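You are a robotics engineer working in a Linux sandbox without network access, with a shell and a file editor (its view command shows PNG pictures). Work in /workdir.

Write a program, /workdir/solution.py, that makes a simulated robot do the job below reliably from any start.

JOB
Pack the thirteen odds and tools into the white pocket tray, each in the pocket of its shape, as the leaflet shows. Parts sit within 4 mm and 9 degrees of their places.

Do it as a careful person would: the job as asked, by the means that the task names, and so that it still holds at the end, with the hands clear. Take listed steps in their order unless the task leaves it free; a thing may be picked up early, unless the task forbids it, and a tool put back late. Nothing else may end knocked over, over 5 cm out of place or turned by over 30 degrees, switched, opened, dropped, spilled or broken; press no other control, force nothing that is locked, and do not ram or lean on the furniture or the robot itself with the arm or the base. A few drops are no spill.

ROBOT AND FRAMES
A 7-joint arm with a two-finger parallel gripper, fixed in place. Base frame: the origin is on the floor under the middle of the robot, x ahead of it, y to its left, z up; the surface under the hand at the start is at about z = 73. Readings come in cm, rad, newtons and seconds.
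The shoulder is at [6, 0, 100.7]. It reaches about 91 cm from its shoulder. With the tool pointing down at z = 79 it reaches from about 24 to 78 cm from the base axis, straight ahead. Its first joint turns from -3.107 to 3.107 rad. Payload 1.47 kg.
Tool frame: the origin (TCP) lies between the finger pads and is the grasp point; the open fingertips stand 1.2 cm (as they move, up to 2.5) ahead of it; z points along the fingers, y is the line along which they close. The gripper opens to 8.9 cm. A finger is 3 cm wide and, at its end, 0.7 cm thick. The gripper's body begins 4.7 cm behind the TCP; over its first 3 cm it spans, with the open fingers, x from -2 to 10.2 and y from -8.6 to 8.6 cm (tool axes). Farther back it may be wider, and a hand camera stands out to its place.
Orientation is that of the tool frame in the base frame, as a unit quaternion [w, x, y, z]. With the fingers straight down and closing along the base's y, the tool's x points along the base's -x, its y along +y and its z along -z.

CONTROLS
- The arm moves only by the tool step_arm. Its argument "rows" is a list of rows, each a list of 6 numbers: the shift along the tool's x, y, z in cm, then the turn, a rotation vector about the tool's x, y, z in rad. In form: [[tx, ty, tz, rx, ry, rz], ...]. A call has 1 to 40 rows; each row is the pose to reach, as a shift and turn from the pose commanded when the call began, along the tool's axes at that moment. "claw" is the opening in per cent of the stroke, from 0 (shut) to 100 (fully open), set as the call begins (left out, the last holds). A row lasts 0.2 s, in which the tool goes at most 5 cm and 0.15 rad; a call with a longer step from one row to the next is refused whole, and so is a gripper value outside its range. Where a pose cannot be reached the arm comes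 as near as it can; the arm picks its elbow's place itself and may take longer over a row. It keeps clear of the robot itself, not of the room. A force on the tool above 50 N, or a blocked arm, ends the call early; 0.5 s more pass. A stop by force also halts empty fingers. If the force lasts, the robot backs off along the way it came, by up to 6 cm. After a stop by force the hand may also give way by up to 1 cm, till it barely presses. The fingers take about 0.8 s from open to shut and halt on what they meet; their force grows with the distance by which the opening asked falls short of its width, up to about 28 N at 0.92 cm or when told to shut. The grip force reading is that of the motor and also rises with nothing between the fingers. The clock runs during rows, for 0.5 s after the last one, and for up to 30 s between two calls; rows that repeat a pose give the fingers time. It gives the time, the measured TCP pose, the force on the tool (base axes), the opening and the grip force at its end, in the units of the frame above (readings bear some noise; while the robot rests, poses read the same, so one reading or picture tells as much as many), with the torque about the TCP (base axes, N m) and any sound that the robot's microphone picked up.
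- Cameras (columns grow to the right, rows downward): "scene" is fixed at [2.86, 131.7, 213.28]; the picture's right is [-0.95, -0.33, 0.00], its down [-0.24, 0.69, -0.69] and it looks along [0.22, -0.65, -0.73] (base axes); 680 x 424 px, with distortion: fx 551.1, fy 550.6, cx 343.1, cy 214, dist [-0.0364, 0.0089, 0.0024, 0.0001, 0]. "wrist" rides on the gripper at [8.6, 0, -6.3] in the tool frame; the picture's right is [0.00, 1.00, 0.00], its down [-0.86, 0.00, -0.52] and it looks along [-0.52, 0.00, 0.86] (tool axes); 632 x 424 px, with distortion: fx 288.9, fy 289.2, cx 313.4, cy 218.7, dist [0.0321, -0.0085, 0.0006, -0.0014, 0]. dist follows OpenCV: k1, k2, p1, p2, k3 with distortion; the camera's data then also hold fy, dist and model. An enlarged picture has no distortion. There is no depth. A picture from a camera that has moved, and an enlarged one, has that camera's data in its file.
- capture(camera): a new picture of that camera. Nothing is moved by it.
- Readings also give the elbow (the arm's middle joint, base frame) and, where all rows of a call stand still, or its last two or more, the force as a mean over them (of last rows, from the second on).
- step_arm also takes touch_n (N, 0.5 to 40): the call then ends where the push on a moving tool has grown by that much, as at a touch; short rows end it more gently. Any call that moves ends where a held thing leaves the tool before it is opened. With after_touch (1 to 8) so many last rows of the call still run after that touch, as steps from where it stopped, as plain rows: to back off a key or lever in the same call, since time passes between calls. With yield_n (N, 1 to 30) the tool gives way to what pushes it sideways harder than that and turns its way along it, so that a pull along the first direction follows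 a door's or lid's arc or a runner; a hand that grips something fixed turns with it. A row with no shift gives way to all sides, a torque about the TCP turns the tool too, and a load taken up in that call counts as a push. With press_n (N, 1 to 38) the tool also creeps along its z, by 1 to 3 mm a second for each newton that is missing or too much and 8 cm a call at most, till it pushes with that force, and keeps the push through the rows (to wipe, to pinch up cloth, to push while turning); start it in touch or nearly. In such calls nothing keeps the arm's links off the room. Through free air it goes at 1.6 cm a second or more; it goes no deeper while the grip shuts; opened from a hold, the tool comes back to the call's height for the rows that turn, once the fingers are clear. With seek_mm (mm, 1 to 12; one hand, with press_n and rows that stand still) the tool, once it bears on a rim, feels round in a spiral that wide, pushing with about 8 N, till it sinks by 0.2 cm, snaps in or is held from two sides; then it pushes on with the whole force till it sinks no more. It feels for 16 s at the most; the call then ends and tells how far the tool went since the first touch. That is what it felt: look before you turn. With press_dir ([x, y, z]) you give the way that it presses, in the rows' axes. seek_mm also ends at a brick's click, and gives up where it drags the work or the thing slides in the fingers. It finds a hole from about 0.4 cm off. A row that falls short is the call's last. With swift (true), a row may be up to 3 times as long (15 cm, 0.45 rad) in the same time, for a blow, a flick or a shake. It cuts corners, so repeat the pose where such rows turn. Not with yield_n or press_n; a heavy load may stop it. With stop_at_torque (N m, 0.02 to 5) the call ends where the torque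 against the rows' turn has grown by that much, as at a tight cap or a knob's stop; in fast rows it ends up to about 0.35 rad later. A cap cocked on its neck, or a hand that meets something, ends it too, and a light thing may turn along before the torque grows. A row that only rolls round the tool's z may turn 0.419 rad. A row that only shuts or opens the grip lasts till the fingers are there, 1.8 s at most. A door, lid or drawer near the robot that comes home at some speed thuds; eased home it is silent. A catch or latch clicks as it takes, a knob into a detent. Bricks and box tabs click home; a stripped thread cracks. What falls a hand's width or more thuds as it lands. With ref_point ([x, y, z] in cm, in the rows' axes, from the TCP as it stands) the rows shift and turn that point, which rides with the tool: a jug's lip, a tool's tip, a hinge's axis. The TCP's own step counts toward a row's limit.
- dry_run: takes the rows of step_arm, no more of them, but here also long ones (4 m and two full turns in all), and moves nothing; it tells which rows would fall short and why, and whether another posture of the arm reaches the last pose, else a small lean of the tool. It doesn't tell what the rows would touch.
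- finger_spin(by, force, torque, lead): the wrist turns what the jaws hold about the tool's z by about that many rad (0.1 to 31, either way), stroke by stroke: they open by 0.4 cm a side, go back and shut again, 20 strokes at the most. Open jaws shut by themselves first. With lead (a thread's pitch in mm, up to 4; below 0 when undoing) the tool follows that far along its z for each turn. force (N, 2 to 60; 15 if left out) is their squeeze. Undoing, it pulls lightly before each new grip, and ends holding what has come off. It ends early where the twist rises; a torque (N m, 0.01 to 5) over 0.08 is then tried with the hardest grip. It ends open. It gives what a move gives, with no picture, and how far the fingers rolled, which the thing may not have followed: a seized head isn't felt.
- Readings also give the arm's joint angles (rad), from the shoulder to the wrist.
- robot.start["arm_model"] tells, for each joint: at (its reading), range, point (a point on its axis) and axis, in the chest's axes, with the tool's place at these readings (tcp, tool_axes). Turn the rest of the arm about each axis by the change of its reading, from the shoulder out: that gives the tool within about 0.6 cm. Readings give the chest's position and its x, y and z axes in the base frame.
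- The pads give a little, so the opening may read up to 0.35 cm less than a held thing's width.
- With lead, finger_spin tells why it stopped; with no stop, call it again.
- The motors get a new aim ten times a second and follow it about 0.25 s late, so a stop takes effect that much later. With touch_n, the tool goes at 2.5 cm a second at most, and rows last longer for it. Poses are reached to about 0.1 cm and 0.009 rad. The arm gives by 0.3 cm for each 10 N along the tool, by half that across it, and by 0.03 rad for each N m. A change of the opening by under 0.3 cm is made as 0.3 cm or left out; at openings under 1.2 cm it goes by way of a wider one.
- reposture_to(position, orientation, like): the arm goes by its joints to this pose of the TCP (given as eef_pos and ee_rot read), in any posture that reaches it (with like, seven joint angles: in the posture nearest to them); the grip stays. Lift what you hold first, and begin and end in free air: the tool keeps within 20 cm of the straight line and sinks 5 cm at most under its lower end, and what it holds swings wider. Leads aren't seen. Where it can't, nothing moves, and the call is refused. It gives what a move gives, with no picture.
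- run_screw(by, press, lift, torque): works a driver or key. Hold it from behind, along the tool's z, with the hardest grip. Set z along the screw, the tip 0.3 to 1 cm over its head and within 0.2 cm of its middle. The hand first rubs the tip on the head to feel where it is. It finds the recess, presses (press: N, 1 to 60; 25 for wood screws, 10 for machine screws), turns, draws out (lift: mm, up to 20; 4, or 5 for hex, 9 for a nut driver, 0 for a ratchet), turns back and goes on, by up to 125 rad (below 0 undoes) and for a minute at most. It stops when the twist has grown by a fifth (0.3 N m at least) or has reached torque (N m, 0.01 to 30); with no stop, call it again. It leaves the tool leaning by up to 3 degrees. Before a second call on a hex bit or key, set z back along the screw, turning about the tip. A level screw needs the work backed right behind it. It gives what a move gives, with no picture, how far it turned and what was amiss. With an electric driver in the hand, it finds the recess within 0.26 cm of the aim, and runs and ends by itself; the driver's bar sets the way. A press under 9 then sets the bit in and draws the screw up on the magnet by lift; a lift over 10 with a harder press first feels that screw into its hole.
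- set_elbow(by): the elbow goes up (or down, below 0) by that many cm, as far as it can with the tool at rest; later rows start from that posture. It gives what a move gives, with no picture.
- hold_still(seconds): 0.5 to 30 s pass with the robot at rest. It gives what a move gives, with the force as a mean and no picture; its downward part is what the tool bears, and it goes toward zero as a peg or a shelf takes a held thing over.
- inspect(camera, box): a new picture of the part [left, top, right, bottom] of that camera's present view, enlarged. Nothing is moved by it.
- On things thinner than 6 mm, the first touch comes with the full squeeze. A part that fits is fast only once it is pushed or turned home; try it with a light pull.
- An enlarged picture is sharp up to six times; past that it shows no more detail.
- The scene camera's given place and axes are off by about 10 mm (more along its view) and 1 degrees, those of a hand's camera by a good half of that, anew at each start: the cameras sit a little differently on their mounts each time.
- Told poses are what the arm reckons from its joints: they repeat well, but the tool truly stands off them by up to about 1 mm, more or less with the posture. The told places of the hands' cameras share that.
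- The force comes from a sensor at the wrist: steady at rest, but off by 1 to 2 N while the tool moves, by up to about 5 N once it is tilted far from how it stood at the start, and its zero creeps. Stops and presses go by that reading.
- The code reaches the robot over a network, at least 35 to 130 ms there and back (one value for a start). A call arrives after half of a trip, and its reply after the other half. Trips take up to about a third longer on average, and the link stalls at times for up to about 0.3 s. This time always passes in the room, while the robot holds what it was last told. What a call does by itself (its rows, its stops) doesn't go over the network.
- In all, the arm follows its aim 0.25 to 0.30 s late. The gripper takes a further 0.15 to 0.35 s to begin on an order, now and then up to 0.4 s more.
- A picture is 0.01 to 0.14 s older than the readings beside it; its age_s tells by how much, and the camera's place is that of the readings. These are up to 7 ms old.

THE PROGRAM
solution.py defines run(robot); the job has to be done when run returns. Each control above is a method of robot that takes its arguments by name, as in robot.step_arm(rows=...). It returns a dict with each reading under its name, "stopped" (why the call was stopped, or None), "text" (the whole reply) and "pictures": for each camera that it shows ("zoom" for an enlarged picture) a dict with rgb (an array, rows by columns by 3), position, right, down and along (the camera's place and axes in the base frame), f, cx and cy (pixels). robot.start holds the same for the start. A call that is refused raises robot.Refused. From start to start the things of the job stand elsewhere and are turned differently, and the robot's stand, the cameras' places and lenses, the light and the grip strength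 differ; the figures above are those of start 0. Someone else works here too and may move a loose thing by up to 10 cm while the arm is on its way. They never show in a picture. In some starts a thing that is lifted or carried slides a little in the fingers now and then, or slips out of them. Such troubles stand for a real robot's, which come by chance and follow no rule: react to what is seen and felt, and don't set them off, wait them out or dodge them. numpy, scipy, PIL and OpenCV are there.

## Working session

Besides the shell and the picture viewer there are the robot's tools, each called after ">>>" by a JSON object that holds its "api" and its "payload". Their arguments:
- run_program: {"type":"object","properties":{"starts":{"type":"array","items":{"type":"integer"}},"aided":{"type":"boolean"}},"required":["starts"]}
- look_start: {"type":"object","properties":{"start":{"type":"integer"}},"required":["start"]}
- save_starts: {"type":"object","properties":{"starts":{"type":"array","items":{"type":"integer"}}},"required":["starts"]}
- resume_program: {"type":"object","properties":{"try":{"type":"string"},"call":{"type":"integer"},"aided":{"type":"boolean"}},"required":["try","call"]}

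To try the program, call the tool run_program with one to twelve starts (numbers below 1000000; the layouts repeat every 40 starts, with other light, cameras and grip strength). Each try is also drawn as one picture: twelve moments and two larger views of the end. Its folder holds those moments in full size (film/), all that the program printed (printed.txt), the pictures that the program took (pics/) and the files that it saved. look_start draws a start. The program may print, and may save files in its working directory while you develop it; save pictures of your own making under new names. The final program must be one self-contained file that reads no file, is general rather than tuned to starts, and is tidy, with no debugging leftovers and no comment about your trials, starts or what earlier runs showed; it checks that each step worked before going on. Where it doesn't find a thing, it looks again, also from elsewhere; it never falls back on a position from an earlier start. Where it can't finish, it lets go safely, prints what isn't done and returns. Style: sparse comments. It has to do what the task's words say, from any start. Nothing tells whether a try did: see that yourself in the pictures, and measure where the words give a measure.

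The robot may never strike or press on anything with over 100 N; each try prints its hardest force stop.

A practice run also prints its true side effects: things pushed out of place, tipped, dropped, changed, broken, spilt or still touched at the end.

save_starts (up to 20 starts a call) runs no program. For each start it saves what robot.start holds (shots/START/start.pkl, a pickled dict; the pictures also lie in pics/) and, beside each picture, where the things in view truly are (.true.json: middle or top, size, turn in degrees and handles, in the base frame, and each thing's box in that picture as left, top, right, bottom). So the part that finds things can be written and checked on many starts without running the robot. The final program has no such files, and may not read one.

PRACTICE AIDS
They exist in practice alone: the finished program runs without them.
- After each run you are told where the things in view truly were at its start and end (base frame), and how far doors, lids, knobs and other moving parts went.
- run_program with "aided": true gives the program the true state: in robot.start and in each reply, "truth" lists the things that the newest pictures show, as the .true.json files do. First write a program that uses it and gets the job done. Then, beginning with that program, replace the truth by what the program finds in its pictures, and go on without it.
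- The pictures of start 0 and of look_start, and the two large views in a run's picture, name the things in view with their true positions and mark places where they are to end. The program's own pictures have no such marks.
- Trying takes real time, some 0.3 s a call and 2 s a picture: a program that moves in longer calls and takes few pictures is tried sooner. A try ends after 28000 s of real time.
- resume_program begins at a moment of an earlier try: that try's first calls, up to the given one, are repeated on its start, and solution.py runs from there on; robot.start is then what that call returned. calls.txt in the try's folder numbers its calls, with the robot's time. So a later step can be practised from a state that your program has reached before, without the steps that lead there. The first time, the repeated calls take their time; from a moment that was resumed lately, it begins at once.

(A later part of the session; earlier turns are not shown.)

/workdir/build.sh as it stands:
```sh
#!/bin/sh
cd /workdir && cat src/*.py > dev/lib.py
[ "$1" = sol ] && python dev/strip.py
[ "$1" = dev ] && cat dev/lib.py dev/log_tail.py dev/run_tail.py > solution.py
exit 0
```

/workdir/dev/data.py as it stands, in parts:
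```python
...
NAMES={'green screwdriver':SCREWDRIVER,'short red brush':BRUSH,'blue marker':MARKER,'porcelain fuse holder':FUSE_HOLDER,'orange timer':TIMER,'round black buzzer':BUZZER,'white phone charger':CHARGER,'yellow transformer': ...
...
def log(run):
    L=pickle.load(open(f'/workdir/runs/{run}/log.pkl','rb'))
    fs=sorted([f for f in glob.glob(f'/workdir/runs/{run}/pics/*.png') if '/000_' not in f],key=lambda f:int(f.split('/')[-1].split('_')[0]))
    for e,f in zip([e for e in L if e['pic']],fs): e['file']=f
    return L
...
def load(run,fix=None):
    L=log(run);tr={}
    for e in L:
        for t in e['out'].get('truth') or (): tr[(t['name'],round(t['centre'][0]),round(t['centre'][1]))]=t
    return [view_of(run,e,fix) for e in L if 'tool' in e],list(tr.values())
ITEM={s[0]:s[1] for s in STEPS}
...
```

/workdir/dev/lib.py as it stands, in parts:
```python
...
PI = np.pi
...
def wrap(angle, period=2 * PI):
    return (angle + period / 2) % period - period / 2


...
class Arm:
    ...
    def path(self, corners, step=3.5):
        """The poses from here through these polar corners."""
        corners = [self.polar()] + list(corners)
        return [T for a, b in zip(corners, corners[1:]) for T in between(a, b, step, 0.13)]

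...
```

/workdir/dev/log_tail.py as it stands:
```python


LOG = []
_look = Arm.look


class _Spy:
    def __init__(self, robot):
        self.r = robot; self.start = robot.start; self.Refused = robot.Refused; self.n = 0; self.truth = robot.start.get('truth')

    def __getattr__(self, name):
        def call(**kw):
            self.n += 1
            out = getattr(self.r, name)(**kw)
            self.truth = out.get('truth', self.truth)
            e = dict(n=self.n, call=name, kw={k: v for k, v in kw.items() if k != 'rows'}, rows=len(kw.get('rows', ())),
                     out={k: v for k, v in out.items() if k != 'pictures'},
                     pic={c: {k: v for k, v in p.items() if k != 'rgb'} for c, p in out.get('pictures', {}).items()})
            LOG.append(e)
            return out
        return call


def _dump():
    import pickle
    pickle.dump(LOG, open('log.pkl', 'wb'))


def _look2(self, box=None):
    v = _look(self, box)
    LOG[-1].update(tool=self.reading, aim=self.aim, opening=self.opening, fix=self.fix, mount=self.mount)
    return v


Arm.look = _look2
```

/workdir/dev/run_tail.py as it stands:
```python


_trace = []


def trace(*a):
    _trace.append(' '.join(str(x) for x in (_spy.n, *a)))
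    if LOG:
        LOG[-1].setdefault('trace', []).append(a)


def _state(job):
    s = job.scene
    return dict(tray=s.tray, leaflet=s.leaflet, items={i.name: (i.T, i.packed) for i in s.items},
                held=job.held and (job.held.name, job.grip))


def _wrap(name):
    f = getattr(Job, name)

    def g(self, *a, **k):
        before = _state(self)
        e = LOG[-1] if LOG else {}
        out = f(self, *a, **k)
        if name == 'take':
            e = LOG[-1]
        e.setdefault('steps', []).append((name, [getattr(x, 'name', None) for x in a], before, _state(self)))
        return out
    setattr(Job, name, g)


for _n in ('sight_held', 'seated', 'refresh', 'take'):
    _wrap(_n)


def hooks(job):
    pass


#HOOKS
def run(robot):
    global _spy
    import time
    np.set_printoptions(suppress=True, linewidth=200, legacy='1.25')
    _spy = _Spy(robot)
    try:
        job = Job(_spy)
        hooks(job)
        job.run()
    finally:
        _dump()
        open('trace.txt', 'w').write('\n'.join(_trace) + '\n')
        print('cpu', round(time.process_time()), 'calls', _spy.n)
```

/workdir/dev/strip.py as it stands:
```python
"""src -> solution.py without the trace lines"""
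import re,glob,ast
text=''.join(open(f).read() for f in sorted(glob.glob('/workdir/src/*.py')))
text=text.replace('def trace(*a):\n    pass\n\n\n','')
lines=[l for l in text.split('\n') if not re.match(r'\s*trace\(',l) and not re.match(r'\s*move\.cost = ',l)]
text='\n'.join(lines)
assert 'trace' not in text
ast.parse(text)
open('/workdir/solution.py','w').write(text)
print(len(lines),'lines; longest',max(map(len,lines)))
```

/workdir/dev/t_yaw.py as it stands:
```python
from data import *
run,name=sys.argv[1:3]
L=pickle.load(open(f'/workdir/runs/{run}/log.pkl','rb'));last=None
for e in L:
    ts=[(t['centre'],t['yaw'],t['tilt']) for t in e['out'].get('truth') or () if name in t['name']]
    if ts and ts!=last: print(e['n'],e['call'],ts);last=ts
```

>>> {"api": "run_program", "payload": {"starts": [300,301,302,303,304,305], "aided": true}}

```text
start 300: the program ran to its end; ended at 538 s after 434 calls; force stops 0; side effects: none; picture: runs/044_start300/film.png
truly, at the start (base frame, cm): white pocket tray middle [50.6, 35.0, 74.1], turned -45.0 degrees; green screwdriver middle [25.1, 59.0, 74.2], turned 53.0 degrees; short red brush middle [54.5, 7.9, 73.9], turned 114.0 degrees; blue marker middle [38.1, 70.5, 74.0], turned -143.0 degrees; porcelain fuse holder middle [70.7, 6.7, 74.2], turned 61.0 degrees; orange timer middle [64.9, -1.9, 74.5], turned 121.0 degrees; round black buzzer middle [73.0, 21.9, 74.0], turned 90.0 degrees; white phone charger middle [25.8, 42.0, 74.4], turned 15.0 degrees; yellow transformer middle [62.0, 15.2, 74.8], turned -159.0 degrees; dark red scent bottle middle [52.0, 54.1, 76.4], turned -88.0 degrees; teal block battery middle [31.5, 53.7, 75.4], turned 30.0 degrees; tall blue capacitor middle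 [28.8, 34.7, 75.1], turned -170.0 degrees; tall blue capacitor middle [36.0, 23.2, 75.1], turned 108.0 degrees; round silver motor middle [17.5, 48.2, 75.6], turned 29.0 degrees; stub aerial middle [10.3, 62.6, 76.5], turned -45.0 degrees
truly, at the end (base frame, cm): white pocket tray middle [50.6, 35.0, 74.1], turned -45.0 degrees; green screwdriver middle [40.4, 33.5, 75.1], turned -45.0 degrees; short red brush middle [52.6, 27.3, 75.3], turned -45.0 degrees; blue marker middle [42.5, 37.5, 75.3], turned -45.0 degrees; porcelain fuse holder middle [51.5, 22.6, 75.2], turned -45.0 degrees; orange timer middle [43.8, 43.4, 75.6], turned 135.0 degrees; round black buzzer middle [49.0, 38.4, 75.2], turned 89.0 degrees; white phone charger middle [54.3, 33.0, 75.4], turned -45.0 degrees; yellow transformer middle [59.4, 28.0, 75.7], turned 135.0 degrees; dark red scent bottle middle [48.0, 48.1, 77.0], turned -45.0 degrees; teal block battery middle [52.1, 43.9, 76.0], turned 45.0 degrees; tall blue capacitor middle [59.5, 36.6, 75.7], turned 136.0 degrees; tall blue capacitor middle [55.8, 40.4, 75.7], turned 132.0 degrees; round silver motor middle [63.8, 32.3, 76.2], turned 29.0 degrees; leaflet middle [79.9, 53.2, 86.3], turned -37.0 degrees
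cpu 45 calls 434

start 301: the program ran to its end; ended at 479 s after 388 calls; force stops 0; side effects: none; picture: runs/044_start301/film.png
truly, at the start (base frame, cm): white pocket tray middle [39.9, 38.4, 74.1], turned -41.0 degrees; green screwdriver middle [20.3, 68.9, 74.2], turned -143.0 degrees; short red brush middle [61.4, 16.2, 73.9], turned -24.0 degrees; blue marker middle [36.3, 64.9, 74.0], turned -50.0 degrees; porcelain fuse holder middle [30.3, 23.3, 74.2], turned -66.0 degrees; orange timer middle [65.2, 30.5, 74.5], turned -26.0 degrees; round black buzzer middle [53.2, 49.0, 74.0], turned -177.0 degrees; white phone charger middle [3.2, 52.7, 74.4], turned -126.0 degrees; yellow transformer middle [51.1, 16.2, 74.8], turned -71.0 degrees; dark red scent bottle middle [36.1, 74.8, 76.4], turned 49.0 degrees; teal block battery middle [12.9, 60.0, 75.4], turned 62.0 degrees; tall blue capacitor middle [21.5, 33.0, 75.1], turned -34.0 degrees; tall blue capacitor middle [59.1, 41.6, 75.1], turned 167.0 degrees; round silver motor middle [16.0, 39.9, 75.6], turned 110.0 degrees; radio front shell middle [7.4, 81.0, 75.2], turned -45.0 degrees; brass thumb nut middle [-11.0, 68.2, 73.7], turned -45.0 degrees
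truly, at the end (base frame, cm): white pocket tray middle [39.9, 38.4, 74.1], turned -41.0 degrees; green screwdriver middle [30.0, 36.0, 75.1], turned -42.0 degrees; short red brush middle [42.5, 30.8, 75.3], turned -41.0 degrees; blue marker middle [31.6, 40.2, 75.3], turned -41.0 degrees; porcelain fuse holder middle [41.8, 26.0, 75.2], turned -41.0 degrees; orange timer middle [32.5, 46.3, 75.6], turned -41.0 degrees; round black buzzer middle [38.2, 41.5, 75.2], turned 156.0 degrees; white phone charger middle [43.8, 36.7, 75.4], turned -41.0 degrees; yellow transformer middle [49.1, 32.0, 75.7], turned -41.0 degrees; dark red scent bottle middle [36.6, 51.2, 77.0], turned 139.0 degrees; teal block battery middle [40.8, 47.4, 76.0], turned 49.0 degrees; tall blue capacitor middle [44.9, 44.1, 75.7], turned -42.0 degrees; tall blue capacitor middle [48.8, 40.7, 75.7], turned 138.0 degrees; round silver motor middle [53.3, 36.7, 76.2], turned 114.0 degrees; leaflet middle [62.5, 63.7, 86.3], turned -51.0 degrees
cpu 42 calls 388

start 302: the program ran to its end; ended at 536 s after 398 calls; force stops 0; side effects: none; picture: runs/044_start302/film.png
truly, at the start (base frame, cm): white pocket tray middle [44.7, -10.5, 74.1], turned -90.0 degrees; green screwdriver middle [54.2, 25.3, 74.2], turned -178.0 degrees; short red brush middle [38.7, -47.0, 73.9], turned -3.0 degrees; blue marker middle [47.9, 12.7, 74.0], turned -157.0 degrees; porcelain fuse holder middle [45.2, -38.3, 74.2], turned 92.0 degrees; orange timer middle [32.5, -38.0, 74.5], turned -133.0 degrees; round black buzzer middle [58.0, -35.1, 74.0], turned -2.0 degrees; white phone charger middle [33.8, 15.6, 74.4], turned -67.0 degrees; yellow transformer middle [59.2, -46.2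, 74.8], turned -36.0 degrees; dark red scent bottle middle [60.7, 3.1, 76.4], turned 145.0 degrees; teal block battery middle [47.0, 20.2, 75.4], turned 177.0 degrees; tall blue capacitor middle [61.3, -12.2, 75.1], turned -79.0 degrees; tall blue capacitor middle [27.5, -27.0, 75.1], turned 8.0 degrees; round silver motor middle [27.6, -8.7, 75.6], turned 34.0 degrees; leaflet middle [81.0, -8.7, 86.3], turned -88.0 degrees; peg tin middle [52.5, -64.0, 75.0], turned -90.0 degrees
truly, at the end (base frame, cm): white pocket tray middle [44.8, -10.6, 74.1], turned -90.0 degrees; green screwdriver middle [36.6, -4.7, 75.2], turned -90.0 degrees; short red brush middle [40.8, -17.4, 75.3], turned -90.0 degrees; blue marker middle [40.8, -3.1, 75.3], turned -90.0 degrees; porcelain fuse holder middle [36.5, -20.1, 75.2], turned 90.0 degrees; orange timer middle [46.0, 0.3, 75.6], turned -120.0 degrees; round black buzzer middle [46.1, -7.1, 75.2], turned -3.0 degrees; white phone charger middle [45.9, -14.5, 75.4], turned -90.0 degrees; yellow transformer middle [45.9, -21.9, 75.7], turned -91.0 degrees; dark red scent bottle middle [52.3, 0.4, 77.0], turned -91.0 degrees; teal block battery middle [52.2, -5.5, 76.0], turned 0.0 degrees; tall blue capacitor middle [52.2, -10.7, 75.7], turned -91.0 degrees; tall blue capacitor middle [52.1, -15.9, 75.7], turned 86.0 degrees; round silver motor middle [52.1, -21.8, 76.2], turned 33.0 degrees; leaflet middle [81.0, -8.7, 86.3], turned -88.0 degrees
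cpu 49 calls 398

start 303: the program ran to its end; ended at 512 s after 401 calls; force stops 0; side effects: none; picture: runs/044_start303/film.png
truly, at the start (base frame, cm): white pocket tray middle [52.8, 26.0, 74.1], turned -44.0 degrees; green screwdriver middle [30.3, 37.3, 74.2], turned 49.0 degrees; short red brush middle [79.5, 16.9, 73.9], turned 112.0 degrees; blue marker middle [42.2, 51.8, 74.0], turned 24.0 degrees; porcelain fuse holder middle [74.3, 4.8, 74.2], turned 35.0 degrees; orange timer middle [64.2, 1.6, 74.5], turned 84.0 degrees; round black buzzer middle [65.3, -11.8, 74.0], turned -166.0 degrees; white phone charger middle [16.9, 44.2, 74.4], turned 5.0 degrees; yellow transformer middle [70.1, 13.7, 74.8], turned 108.0 degrees; dark red scent bottle middle [62.9, 37.5, 76.4], turned 115.0 degrees; teal block battery middle [44.6, 8.8, 75.4], turned -144.0 degrees; tall blue capacitor middle [19.9, 35.1, 75.1], turned 5.0 degrees; tall blue capacitor middle [73.8, -3.8, 75.1], turned -109.0 degrees; round silver motor middle [31.5, 21.9, 75.6], turned -150.0 degrees; stub aerial middle [13.8, 52.0, 76.5], turned -45.0 degrees; radio front shell middle [21.6, 66.8, 75.2], turned -45.0 degrees
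truly, at the end (base frame, cm): white pocket tray middle [52.8, 26.0, 74.1], turned -44.0 degrees; green screwdriver middle [42.7, 24.4, 75.1], turned -44.0 degrees; short red brush middle [54.9, 18.3, 75.3], turned -44.0 degrees; blue marker middle [44.8, 28.5, 75.3], turned -45.0 degrees; porcelain fuse holder middle [54.0, 13.6, 75.2], turned 136.0 degrees; orange timer middle [45.9, 34.4, 75.6], turned 70.0 degrees; round black buzzer middle [51.3, 29.4, 75.2], turned -165.0 degrees; white phone charger middle [56.5, 24.1, 75.4], turned -44.0 degrees; yellow transformer middle [61.7, 19.1, 75.7], turned 136.0 degrees; dark red scent bottle middle [50.1, 39.0, 77.0], turned 135.0 degrees; teal block battery middle [54.3, 34.9, 76.0], turned 45.0 degrees; tall blue capacitor middle [58.1, 31.3, 75.7], turned -45.0 degrees; tall blue capacitor middle [61.8, 27.8, 75.7], turned -43.0 degrees; round silver motor middle [66.1, 23.5, 76.2], turned -149.0 degrees; leaflet middle [75.7, 49.3, 86.3], turned -54.0 degrees; stub aerial middle [13.8, 52.0, 76.5], turned -45.0 degrees
cpu 45 calls 401

start 304: the program ran to its end; ended at 479 s after 382 calls; force stops 0; side effects: none; picture: runs/044_start304/film.png
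truly, at the start (base frame, cm): white pocket tray middle [54.6, 32.3, 74.1], turned 136.0 degrees; green screwdriver middle [28.8, 64.4, 74.2], turned -130.0 degrees; short red brush middle [73.6, 10.8, 73.9], turned 83.0 degrees; blue marker middle [15.9, 49.9, 74.0], turned 150.0 degrees; porcelain fuse holder middle [64.5, 5.9, 74.2], turned -32.0 degrees; orange timer middle [51.8, 5.5, 74.5], turned 117.0 degrees; round black buzzer middle [46.9, 12.4, 74.0], turned -57.0 degrees; white phone charger middle [35.1, 59.2, 74.4], turned 165.0 degrees; yellow transformer middle [33.2, 20.3, 74.8], turned 81.0 degrees; dark red scent bottle middle [29.7, 34.2, 76.4], turned 156.0 degrees; teal block battery middle [24.6, 29.0, 75.4], turned 152.0 degrees; tall blue capacitor middle [42.0, 51.4, 75.1], turned -87.0 degrees; tall blue capacitor middle [74.7, 24.4, 75.1], turned 29.0 degrees; round silver motor middle [28.4, 46.8, 75.6], turned 83.0 degrees; leaflet middle [70.8, 51.5, 86.3], turned -46.0 degrees
truly, at the end (base frame, cm): white pocket tray middle [54.7, 32.3, 74.1], turned 136.0 degrees; green screwdriver middle [64.7, 34.1, 75.1], turned 136.0 degrees; short red brush middle [52.5, 40.0, 75.3], turned 136.0 degrees; blue marker middle [62.8, 29.9, 75.3], turned 136.0 degrees; porcelain fuse holder middle [53.6, 44.8, 75.2], turned 136.0 degrees; orange timer middle [61.6, 23.9, 75.6], turned 106.0 degrees; round black buzzer middle [56.5, 29.1, 75.2], turned -56.0 degrees; white phone charger middle [50.9, 34.2, 75.4], turned 136.0 degrees; yellow transformer middle [45.8, 39.2, 75.7], turned 136.0 degrees; dark red scent bottle middle [57.4, 19.4, 77.0], turned 136.0 degrees; teal block battery middle [53.2, 23.4, 76.0], turned -134.0 degrees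; tall blue capacitor middle [45.9, 30.6, 75.7], turned -45.0 degrees; tall blue capacitor middle [49.5, 27.0, 75.7], turned -45.0 degrees; round silver motor middle [41.5, 34.8, 76.2], turned 84.0 degrees; leaflet middle [70.8, 51.5, 86.3], turned -46.0 degrees
cpu 42 calls 382

start 305: the program ran to its end; ended at 485 s after 382 calls; force stops 0; side effects: none; picture: runs/044_start305/film.png
truly, at the start (base frame, cm): white pocket tray middle [51.8, 22.5, 74.1], turned -40.0 degrees; green screwdriver middle [33.5, 43.9, 74.2], turned 47.0 degrees; short red brush middle [64.9, -12.4, 73.9], turned 113.0 degrees; blue marker middle [43.7, 51.6, 74.0], turned -50.0 degrees; porcelain fuse holder middle [64.4, 1.2, 74.2], turned 162.0 degrees; orange timer middle [75.0, 10.4, 74.5], turned 21.0 degrees; round black buzzer middle [83.1, 20.0, 74.0], turned -152.0 degrees; white phone charger middle [21.2, 33.6, 74.4], turned -82.0 degrees; yellow transformer middle [38.9, 10.0, 74.8], turned 16.0 degrees; dark red scent bottle middle [11.0, 36.5, 76.4], turned 132.0 degrees; teal block battery middle [30.8, 20.6, 75.4], turned -156.0 degrees; tall blue capacitor middle [55.3, 40.6, 75.1], turned -123.0 degrees; tall blue capacitor middle [73.9, -1.1, 75.1], turned 102.0 degrees; round silver motor middle [29.3, 32.0, 75.6], turned -36.0 degrees; stub aerial middle [10.3, 48.4, 76.5], turned -45.0 degrees; leaflet middle [72.0, 45.8, 86.3], turned -40.0 degrees
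truly, at the end (base frame, cm): white pocket tray middle [51.8, 22.5, 74.1], turned -40.0 degrees; green screwdriver middle [41.8, 20.2, 75.1], turned -40.0 degrees; short red brush middle [54.6, 15.0, 75.3], turned -40.0 degrees; blue marker middle [43.5, 24.3, 75.3], turned -41.0 degrees; porcelain fuse holder middle [53.8, 10.1, 75.2], turned 140.0 degrees; orange timer middle [44.4, 30.4, 75.6], turned 20.0 degrees; round black buzzer middle [49.9, 25.6, 75.2], turned -147.0 degrees; white phone charger middle [55.6, 20.8, 75.4], turned -40.0 degrees; yellow transformer middle [61.2, 16.1, 75.7], turned -40.0 degrees; dark red scent bottle middle [48.2, 35.4, 77.0], turned 140.0 degrees; teal block battery middle [52.7, 31.5, 76.0], turned 50.0 degrees; tall blue capacitor middle [60.6, 24.9, 75.7], turned -39.0 degrees; tall blue capacitor middle [56.7, 28.2, 75.7], turned 140.0 degrees; round silver motor middle [65.2, 21.0, 76.2], turned -31.0 degrees; leaflet middle [72.0, 45.8, 86.3], turned -40.0 degrees
cpu 42 calls 382
```

```bash
cd /workdir; python dev/judge.py 044; cd dev; cat > t_marks.py <<'E'
from data import *
import os
for run in sorted(map(os.path.basename,glob.glob(f'/workdir/runs/{sys.argv[1]}*'))):
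    L=pickle.load(open(f'/workdir/runs/{run}/log.pkl','rb'));out=[]
    for e in L:
        for t in e.get('trace',()):
            if t[0]=='marks' and ITEM[t[1]].kind=='drum':
                P=ITEM[t[1]];ts=[x for x in e['out']['truth'] if NAMES.get(x['name']) is P]
                x=min(ts,key=lambda x:np.linalg.norm(x['centre'][:2]-t[3]))
                out.append((t[1][:3],'in' if x['centre'][2]>75.4 else '',round(float(np.degrees(wrap(np.radians(t[2]-x['yaw']),2*PI/P.repeats))))))
    print(run,out)
E
python t_marks.py 044; sed -n '/move first cap/,/move motor/p' ../runs/044_start300/trace.txt | cut -c1-130;  sed -n '/move timer/,/move buzzer/p' ../runs/044_start303/trace.txt | cut -c1-130; python t_yaw.py 044_start303 timer
```

```text
044_start300 ALL IN (0.17) order ok {'lowered': 21} cpu 45 calls 434
044_start301 ALL IN (0.20) order ok {'lowered': 14} cpu 42 calls 388
044_start302 ALL IN (0.23) order ok {'slid': 1, 'lowered': 13} cpu 49 calls 398
044_start303 ['marker 0.2cm 1deg tilt 30'] order ok {'lowered': 14} cpu 45 calls 401
044_start304 ALL IN (0.17) order ok {'lowered': 13} cpu 42 calls 382
044_start305 ALL IN (0.19) order ok {'slid': 1, 'lowered': 13, 'reposture': 1} cpu 42 calls 382
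044_start300 [('tim', '', 0), ('tim', 'in', 1), ('fir', '', 3), ('fir', 'in', 0), ('sec', '', -1), ('sec', 'in', -1)]
044_start301 [('tim', '', 0), ('tim', 'in', 0), ('fir', '', 1), ('fir', 'in', 1), ('sec', '', 1), ('sec', 'in', 1)]
044_start302 [('tim', '', 0), ('tim', '', 1), ('tim', 'in', 0), ('fir', '', 1), ('fir', 'in', 1), ('sec', '', 4), ('sec', 'in', -2)]
044_start303 [('tim', '', 0), ('tim', 'in', 0), ('fir', '', 1), ('fir', 'in', 1), ('sec', '', -2), ('sec', 'in', 2)]
044_start304 [('tim', '', 0), ('tim', 'in', 0), ('fir', '', 1), ('fir', 'in', 1), ('sec', '', 0), ('sec', 'in', 1)]
044_start305 [('tim', '', 0), ('tim', 'in', 0), ('fir', '', 0), ('fir', 'in', 0), ('sec', '', 0), ('sec', 'in', -1)]
323 move first capacitor True 2.2 (0, 0) [ 0.65 37.7  77.14 -0.01 -0.    0.14] [ 0.68 63.97 77.94  0.   -0.01  0.11]
326 sight first capacitor (0.82, 0.83, 1.0, array([-0.32,  0.43,  0.07]))
327 marks first capacitor -69.1 [35.8 23.1]
328 move first capacitor True 1.9 (0, 0) [ 0.66 37.7  77.14 -0.   -0.    0.23] [ 0.68 63.92 77.86 -0.    0.    0.63]
331 sight first capacitor (0.91, 0.92, 1.0, array([ 0.02, -0.  ,  0.04]))
333 sight first capacitor (0.88, 0.91, 1.0, array([-0.  , -0.01,  0.  ]))
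335 down True [-0.03 -0.    0.01]
336 gripped 2.43 2.5
337 in hand 0.83 191 [-0.04 -0.06 -0.02] [-0.002 -0.003  0.   ]
337 inward first capacitor [3.5 3.5 0. ]
342 held 0.84
342 line up 0.05 0.79
344 held 0.9
344 line up 0.04 0.78
346 lowered 1.51 True to seat -0.1 [ 0.   -0.01]
348 held 0.9
348 line up 0.01 0.79
350 lowered 0.01 False to seat -0.1 [-0.03 -0.01]
356 seated first capacitor 0.91 [0.02 0.12 0.04]
357 marks first capacitor -47.9 [55.7 40.3]
359 move second capacitor True 1.9 (0, 0) [ 0.99 41.36 77.24  0.01  0.    0.32] [ 0.6  64.72 77.94 -0.    0.    0.45]
362 sight second capacitor (0.89, 0.91, 1.0, array([ 0.16, -0.15,  0.04]))
363 marks second capacitor 9.0 [28.7 34.5]
364 move second capacitor True 2.0 (0, 0) [ 0.99 41.31 77.17 -0.   -0.    0.48] [ 0.6  64.67 77.86  0.    0.   -0.08]
367 sight second capacitor (0.88, 0.89, 1.0, array([0.02, 0.02, 0.05]))
369 sight second capacitor (0.93, 0.94, 1.0, array([-0.02, -0.05, -0.01]))
371 down True [-0.04 -0.01  0.04]
372 gripped 2.49 2.5
373 in hand 0.93 199 [-0.   -0.04  0.01] [ 0.001 -0.004 -0.   ]
373 inward second capacitor [0. 9. 0.]
378 held 0.87
378 line up 0.07 0.78
380 held 0.87
380 line up 0.04 0.81
382 lowered 1.46 True to seat -0.08 [0.01 0.02]
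384 held 0.88
384 line up 0.04 0.82
386 lowered 1.44 True to seat -0.1 [ 0.   -0.03]
388 held 0.89
388 line up 0.04 0.8
390 lowered 1.62 True to seat -0.09 [0.06 0.08]
392 held 0.87
392 line up 0.08 0.78
394 lowered 0.03 False to seat -0.07 [-0.01  0.  ]
400 seated second capacitor 0.9 [ 0.01 -0.01  0.04]
401 marks second capacitor -44.9 [59.4 36.6]
403 move motor True 2.1 (0, 0) [ 1.34 49.41 77.23 -0.    0.   -0.82] [ 0.51 66.07 77.86  0.   -0.01  0.01]
138 move timer True 2.5 (0, 0) [ 0.03 58.22 76.54  0.    0.    0.76] [ 0.71 52.66 77.66  0.   -0.    0.09]
141 sight timer (0.76, 0.85, 1.0, array([0.04, 0.01, 0.09]))
142 marks timer -6.0 [64.3  1.5]
143 move timer True 2.6 (0, 0) [ 0.03 58.27 76.64 -0.   -0.    0.65] [ 0.71 52.66 77.66 -0.   -0.   -0.17]
146 sight timer (0.76, 0.84, 1.0, array([0.  , 0.03, 0.03]))
148 sight timer (0.75, 0.86, 1.0, array([-0.  , -0.02, -0.06]))
150 down True [-0.03 -0.02 -0.02]
151 gripped 5.21 5.2
152 in hand 0.85 253 [ 0.03 -0.04 -0.01] [ 0.    -0.001 -0.   ]
155 held 0.9
155 line up 0.26 0.9
157 held 0.91
157 line up 0.08 0.87
159 lowered 0.23 True to seat -0.1 [0.07 0.02]
165 seated timer 0.86 [-0.    0.02  0.04]
166 marks timer -20.3 [45.9 34.3]
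168 move buzzer True 4.2 (0, 0) [-0.2  60.58 76.61 -0.   -0.    0.72] [ 0.57 53.82 77.8   0.    0.01 -0.04]
1 step_arm [([64.2, 1.6, 74.5], 84.0, 0)]
151 step_arm [([64.2, 1.6, 74.6], 84.0, 0)]
154 step_arm [([46.1, 34.6, 78.6], 70.0, 0)]
156 step_arm [([45.8, 34.4, 77.1], 70.0, 0)]
158 step_arm [([45.9, 34.4, 77.0], 70.0, 0)]
159 step_arm [([45.9, 34.5, 75.7], 70.0, 0)]
160 step_arm [([45.9, 34.4, 75.6], 70.0, 0)]
```

```bash
cd /workdir; ./build.sh sol; wc solution.py; awk 'length>122' solution.py; grep -n -i -E "trace|debug|start [0-9]|trial|open\(|pickle|truth" solution.py; sed -n 1,290p solution.py
```

```text
2145 lines; longest 122
  2144  13313 107646 solution.py
"""Packs thirteen odds and tools into the pocket tray, in the leaflet's order. Lengths are in cm."""
import copy
import functools
import itertools

import cv2
import numpy as np
from scipy.ndimage import gaussian_filter, maximum_filter
from scipy.optimize import least_squares
from scipy.spatial import ConvexHull
from scipy.spatial.transform import Rotation

PI = np.pi
UP = np.array([0.0, 0.0, 1.0])
SHOULDER = np.array([6.0, 0.0, 100.7])


# ---------------------------------------------------------------- geometry

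def pose(shift=(0, 0, 0), turn=(0, 0, 0)):
    T = np.eye(4)
    T[:3, :3] = Rotation.from_rotvec(np.array(turn, float)).as_matrix()
    T[:3, 3] = shift
    return T


def frame(x, y, z, origin):
    T = np.eye(4)
    u, _, v = np.linalg.svd(np.column_stack([x, y, z]))
    T[:3, :3] = u @ v
    T[:3, 3] = origin
    return T


def inv(T):
    out = np.eye(4)
    out[:3, :3] = T[:3, :3].T
    out[:3, 3] = -T[:3, :3].T @ T[:3, 3]
    return out


def apply(T, points):
    return np.asarray(points) @ T[:3, :3].T + T[:3, 3]


def shifted(T, by):
    out = T.copy()
    out[:3, 3] += by
    return out


def upright(T, z):
    return pose((*T[:2, 3], z), (0, 0, heading(T[:3, 0])))


def turn_of(T):
    return Rotation.from_matrix(T[:3, :3]).as_rotvec()


def angle_between(A, B):
    return np.arccos(np.clip(((A[:3, :3] * B[:3, :3]).sum() - 1) / 2, -1, 1))


def alike(A, B):
    return np.linalg.norm((A - B)[:3, 3]) < 3 and angle_between(A, B) < 0.23


def unit(v):
    return v / np.maximum(np.linalg.norm(v, axis=-1, keepdims=True), 1e-12)


def wrap(angle, period=2 * PI):
    return (angle + period / 2) % period - period / 2


def heading(v):
    return np.arctan2(v[1], v[0])


def box(x0, x1, y0, y1, z0, z1, bevel=0.0):
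    """Corner points of a box, its edges rounded by bevel."""
    signs = np.array(list(itertools.product((-1, 1), repeat=3)))
    low, high = np.array([x0, y0, z0]), np.array([x1, y1, z1])
    inner = (low + high) / 2 + signs * ((high - low) / 2 - bevel)
    if not bevel:
        return inner
    fan = unit(np.array(list(itertools.product((0.0, 1.0), repeat=3))[1:]))
    return (inner[:, None] + bevel * signs[:, None] * fan).reshape(-1, 3)


def lathe(profile, at=(0, 0), sides=32):
    """Points of an upright turned shape; profile lists (height, radius)."""
    a = np.arange(sides) * 2 * PI / sides
    grow = 1 + (PI / sides) ** 2 / 3
    return np.vstack([np.column_stack([at[0] + r * grow * np.cos(a), at[1] + r * grow * np.sin(a), np.full(sides, h)])
                      for h, r in profile])


def rod(profile, height, sides=24):
    """The same, lying along x at this height."""
    return lathe(profile, (0, height), sides)[:, [2, 0, 1]]


class Shape:
    """A union of convex solids, each given as (colour, points)."""

    def __init__(self, solids):
        self.colours = np.array([COLOURS.index(c) for c, _ in solids])
        self.points = np.vstack([p for _, p in solids])
        planes, edges, triangles, self.first = [], [], [], []
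        n_points = n_planes = 0
        for k, (_, points) in enumerate(solids):
            hull = ConvexHull(points)
            own, face = np.unique(np.round(hull.equations, 5) + 0.0, axis=0, return_inverse=True)
            face = face.ravel() + n_planes
            stout = np.sort(np.ptp(points, axis=0))[1] > 0.5  # thin shafts glint, so their edges mislead
            for t, (corners, beside) in enumerate(zip(hull.simplices + n_points, hull.neighbors)):
                triangles.append([*corners, face[t], k])
                edges += [[corners[(j + 1) % 3], corners[(j + 2) % 3], face[t], face[o], k]
                          for j, o in enumerate(beside) if stout and face[t] < face[o]]
            planes.append(own)
            self.first.append(n_planes)
            n_points += len(points)
            n_planes += len(own)
        self.planes, self.edges, self.triangles = np.vstack(planes), np.array(edges), np.array(triangles)
        self.sharp = (self.planes[self.edges[:, 2], :3] * self.planes[self.edges[:, 3], :3]).sum(1) < 0.85
        self.low, self.high = self.points.min(0), self.points.max(0)
        self.middle = (self.low + self.high) / 2
        self.radius = np.linalg.norm(self.points - self.middle, axis=1).max()

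    def distance(self, points):
        """A lower bound of each point's distance to the shape, below 0 inside."""
        height = points @ self.planes[:, :3].T + self.planes[:, 3]
        return np.maximum.reduceat(height, self.first, axis=1).min(1)

    def cast(self, origin, rays, grow=0.0):
        """Where each ray first meets the shape, in ray lengths (inf if nowhere), and which solid."""
        height = (self.planes[:, :3] @ origin + self.planes[:, 3] - grow).astype(np.float32)
        rate = (rays @ self.planes[:, :3].T).astype(np.float32)
        rate[rate == 0] = 1e-9
        t = -height / rate
        enter = np.maximum.reduceat(np.where(rate < 0, t, 0), self.first, axis=1)
        leave = np.minimum.reduceat(np.where(rate > 0, t, np.inf), self.first, axis=1)
        enter[enter >= leave] = np.inf
        return enter.min(1), enter.argmin(1)

    def skin(self, count):
        """Evenly spread surface points, with their normals and solids."""
        a, b, c = (self.points[self.triangles[:, i]] for i in range(3))
        area = np.cumsum(np.linalg.norm(np.cross(b - a, c - a), axis=1))
        i = np.arange(count) + 0.5
        t = np.searchsorted(area, i / count * area[-1])
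        u, v = np.sqrt(i * 0.7548776662 % 1)[:, None], (i * 0.5698402910 % 1)[:, None]
        points = a[t] * (1 - u) + u * (b[t] * (1 - v) + c[t] * v)
        normals = self.planes[self.triangles[t, 3], :3]
        free = self.distance(points + 0.004 * normals) > 0
        return points[free], normals[free], self.triangles[t[free], 4]

    def outline(self, eye, focal, count):
        """Visible points where the colour changes: place, direction across, colours behind and ahead."""
        facing = self.planes[:, :3] @ eye + self.planes[:, 3] > 0
        one, two = facing[self.edges[:, 2]], facing[self.edges[:, 3]]
        edges = self.edges[(one != two) | (one & self.sharp)]
        a, b = self.points[edges[:, 0]], self.points[edges[:, 1]]
        length = np.linalg.norm(unit(b - eye) - unit(a - eye), axis=1) * focal + 1e-9
        end = np.cumsum(length)
        count = int(np.clip(end[-1] / 1.5, 8, count))
        s = (np.arange(count) + 0.5) / count * end[-1]
        k = np.searchsorted(end, s)
        along = (end[k] - s) / length[k]
        points = b[k] + (a[k] - b[k]) * along[:, None]
        rays = points - eye
        across = unit(np.cross(rays, b[k] - a[k]))
        aside = across * np.maximum(1.2 * np.linalg.norm(rays, axis=1, keepdims=True) / focal, 0.04)
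        seen = self.cast(eye, rays, -0.004)[0] > 1
        t, solid = self.cast(eye, np.vstack([rays - aside, rays + aside]))
        solid = np.where(np.isfinite(t), solid, -1).reshape(2, -1)
        colour = np.append(self.colours, -1)[solid]
        keep = seen & (colour[0] != colour[1]) & (solid == edges[k, 4]).any(0)
        return points[keep], across[keep], colour[:, keep]


# ---------------------------------------------------------------- colours

# How each material looks on faces that point sideways, and on those that point up.
SWATCHES = {
    "green": ("0e120e 0d1a0f 163a1c 2b4b2f 256230", "286b35 3c8b4a 4fa25d 63af6d 7bc27f"),
    "steel": ("414b41 404b4a 6d5a52 676d6a", "596156 8a8984 8b9098 d2d3d2"),
    "black": ("090a08 0d110e 0e1110 211f1c 222a23", "1c1d1d 232a24 33312f 425776 727473"),
    "red": ("5c1117 4f2a27 652325 a9242f", "dc2f40 df3947 d84851"),
    "white": ("3f463e 4b4d40 5e5a4b 6c6f62 857b63 8e9595 a1a294",
              "7d7a6e a5a39b b5aa90 cad0cf e7dbbc e9e5d3 ece9e0 e8edee"),
    "blue": ("12254b 202f40 1b3d84 2a426f", "22438a 2c59b6 4168bc 556fb7"),
    "brick": ("3b1f1a 3e2523 472a23 52423c", "743e34 7c4a45 8e5347 a48379"),
    "orange": ("4b260d 55351e 6c3612 aa5b21", "c76c2a cf8049 dfa579"),
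    "yellow": ("695a28 7e681a ae9432 c5a321", "d9b128 e9c73a f5d353"),
    "iron": ("1f201d 212727 262a24 383832", "424647 4c4946 525444 6a603a 7b7873"),
    "wine": ("3e1516 3a1b18 3b2721 53181d 423930", "752329 64312d 803a3e b58280"),
    "gold": ("532a14 573e1c 623627 5c4d24", "896f36 907f55 c2a65d f3f59e ededcb"),
    "teal": ("0d2422 0d2e2f 163c39 233b34", "143e3b 195456 356056 256a65 5e7564"),
    "copper": ("482912 433120 404233 895731", "7b4120 77583e bf7342 dc9f6d"),
    "navy": ("0e131e 141c2f 1a242e 222c2f 303e37", "202a4b 2c3351 404d51 474d63 7b7f86"),
    "can": ("3a463d 43514c 495747 525a52 73746f", "706f69 878d93 929290 dddfdd"),
}
COLOURS = list(SWATCHES)
CELLS = (14, 30, 30)


def colour_place(rgb):
    """Brightness and two hues, on scales where one unit is about as telling everywhere."""
    log = np.log(rgb + np.float32(15))
    bright = np.log(rgb.mean(-1) + np.float32(10)) * 4 - 9
    return [bright] + [np.arcsinh((log[..., k] - log[..., 1]) / 0.15) * 4 + 15 for k in (0, 2)]


def colour_cell(rgb):
    return np.ravel_multi_index([v.astype(np.int32) for v in colour_place(rgb)], CELLS, mode="clip")


def blur_cells(share, width=(0.7, 0.7, 0.7)):
    return gaussian_filter(share.reshape(CELLS), width, mode="constant").ravel()


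def likelihood(swatches):
    rgb = np.array([list(bytes.fromhex(word)) for word in swatches.split()], np.float32)
    share = np.bincount(colour_cell(rgb), minlength=np.prod(CELLS)) / len(rgb)
    return 0.8 * blur_cells(share, (1.2, 1.1, 1.1)) + 0.2 * blur_cells(share, (2.0, 2.2, 2.2))


PALETTE = np.array([[likelihood(swatches) for swatches in pair] for pair in SWATCHES.values()])


# ---------------------------------------------------------------- the tray and the leaflet

TRAY_TOP = 2.2


def rectangle(x, y, length, width):
    return np.array([(-1, -1), (1, -1), (1, 1), (-1, 1)]) * (length / 2, width / 2) + (x, y)


def circle(x, y, diameter):
    return lathe([(0, diameter / 2)], (x, y), 40)[:, :2]


def stepped(y, x0, x1, x2, first, second):
    side = np.array([(x0, -first), (x1, -first), (x1, -second), (x2, -second)]) * (1, 0.5)
    return np.vstack([side, side[::-1] * (1, -1)]) + (0, y)


class Tray:
    """The edges of the tray's top face; its frame lies on the table, x along the rows."""

    middle, axis = np.array([0, 0, TRAY_TOP]), np.zeros(3)
    rings = [rectangle(0, 0, 30, 21)[::-1],
             stepped(-8.2, -13.625, -5.375, 1.625, 2.65, 1.05), rectangle(9.5, -8.2, 5.85, 2.65),
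             rectangle(-7.5, -4, 12.25, 2.25), stepped(-4, 0.375, 6.475, 13.625, 1.85, 2.85),
             circle(-10.8, 1.2, 5.45), circle(-3.5, 1.2, 4.25), rectangle(4, 1.2, 5.05, 3.85),
             rectangle(11.2, 1.2, 4.25, 3.25), rectangle(-11, 7.4, 4.45, 2.45), rectangle(-5.2, 7.4, 1.95, 2.85),
             circle(0, 7.4, 2.75), circle(5.2, 7.4, 2.75), circle(11.2, 7.4, 3.45)]

    def __init__(self):
        points, across = [], []
        for k, ring in enumerate(self.rings):
            for a, b in zip(ring, np.roll(ring, -1, 0)):
                length = np.linalg.norm(b - a)
                count = 1 if len(ring) > 8 else int(length / (0.4 if k else 0.9))
                for t in (np.arange(count) + 1) / (count + 1):
                    points.append([*(a + t * (b - a)), TRAY_TOP])
                    across.append([(b - a)[1] / length, (a - b)[0] / length, 0])
        self.points, self.across = np.array(points), np.array(across)

    def outline(self, *_):
        return self.points, self.across, None

    def rims(self, T):
        return [apply(T, np.column_stack([ring, np.full(len(ring), TRAY_TOP)])) for ring in self.rings]


TRAY = Tray()
TRAY_BULK = Shape([("white", box(-15.4, 15.4, -10.9, 10.9, 0, TRAY_TOP))])

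# The leaflet and its stand; the frame lies in the middle of the sheet's foot, x toward its back.
LEAFLET = Shape([("white", np.array([(x, y, z) for x, z in ((0, 0), (13.4, 26.5), (19.3, 0)) for y in (-21, 21)]))])


# ---------------------------------------------------------------- the parts

def block(length, width, z0, z1, bevel=0.0):
    return box(-length / 2, length / 2, -width / 2, width / 2, z0, z1, bevel)
```

```bash
cd /workdir; cp solution.py dev/sol_045.py; cp -r src /tmp/src_v10; cat dev/ends.py dev/seq.py; tail -2 dev/ends.txt | cut -c1-200
```

```text
import sys; sys.path.insert(0,'/workdir/dev')
from data import *
Z=[75.1,75.3,75.3,75.2,75.6,75.2,75.4,75.7,77.0,76.0,75.7,75.7,76.2]
for line in open('/workdir/dev/ends.txt'):
    s,rest=line.split(' ',1); rows=np.array([[float(v) for v in r.split()] for r in rest.split('|')])
    T=pose((*rows[0,:2],73),(0,0,np.radians(rows[0,3]))); P=rows[1:]
    if apply(inv(T),P[10,:3])[0]>2.6: P[[10,11]]=P[[11,10]]
    D=[];A=[]
    for (name,part,x,y,turn),p,z in zip(STEPS,P,Z):
        l=apply(inv(T),p[:3]); D.append((np.linalg.norm([l[0]-x,l[1]-y,p[2]-z]),name))
        n=part.repeats or part.turns
        A.append((abs(np.degrees(wrap(np.radians(p[3]-rows[0,3])-turn,2*PI/n))) if n else 0,name))
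    print(s,'worst %.2f cm (%s)'%max(D),'worst %.0f deg (%s)'%max(A))
import sys,glob
for r in sorted(glob.glob(f'/workdir/runs/{sys.argv[1]}*')):
    calls=[l.split() for l in open(r+'/calls.txt')]
    segs=[];cur=None
    for c in calls:
        k={'step_arm':'s','capture':'c','dry_run':'d','set_elbow':'e','inspect':'i','reposture_to':'R'}.get(c[3],'?')
        if k=='e' or cur is None: cur=[int(c[0]),''];segs.append(cur)
        cur[1]+=k
    print(r[-3:],len(segs)-3,'attempts;',' '.join(f'{n}:{len(s)}' for n,s in segs[1:]))
226 50.6 20.9 74.1 -45|40.6 19.4 75.1 -45|52.8 13.0 75.3 -45|42.4 23.3 75.3 -45|51.6 8.4 75.2 -45|43.8 29.4 75.6 -135|49.0 24.3 75.2 -94|54.3 18.9 75.4 -45|59.4 13.8 75.7 -45|48.1 34.0 77.0 135|52.2 2
236 54.1 24.4 74.1 -45|44.2 22.8 75.1 -45|56.3 16.5 75.3 -46|46.0 26.9 75.3 -45|55.1 11.9 75.2 135|47.3 33.0 75.6 165|52.5 27.7 75.2 167|57.9 22.5 75.4 -45|62.9 17.3 75.7 135|51.6 37.5 77.0 135|55.7 3
```

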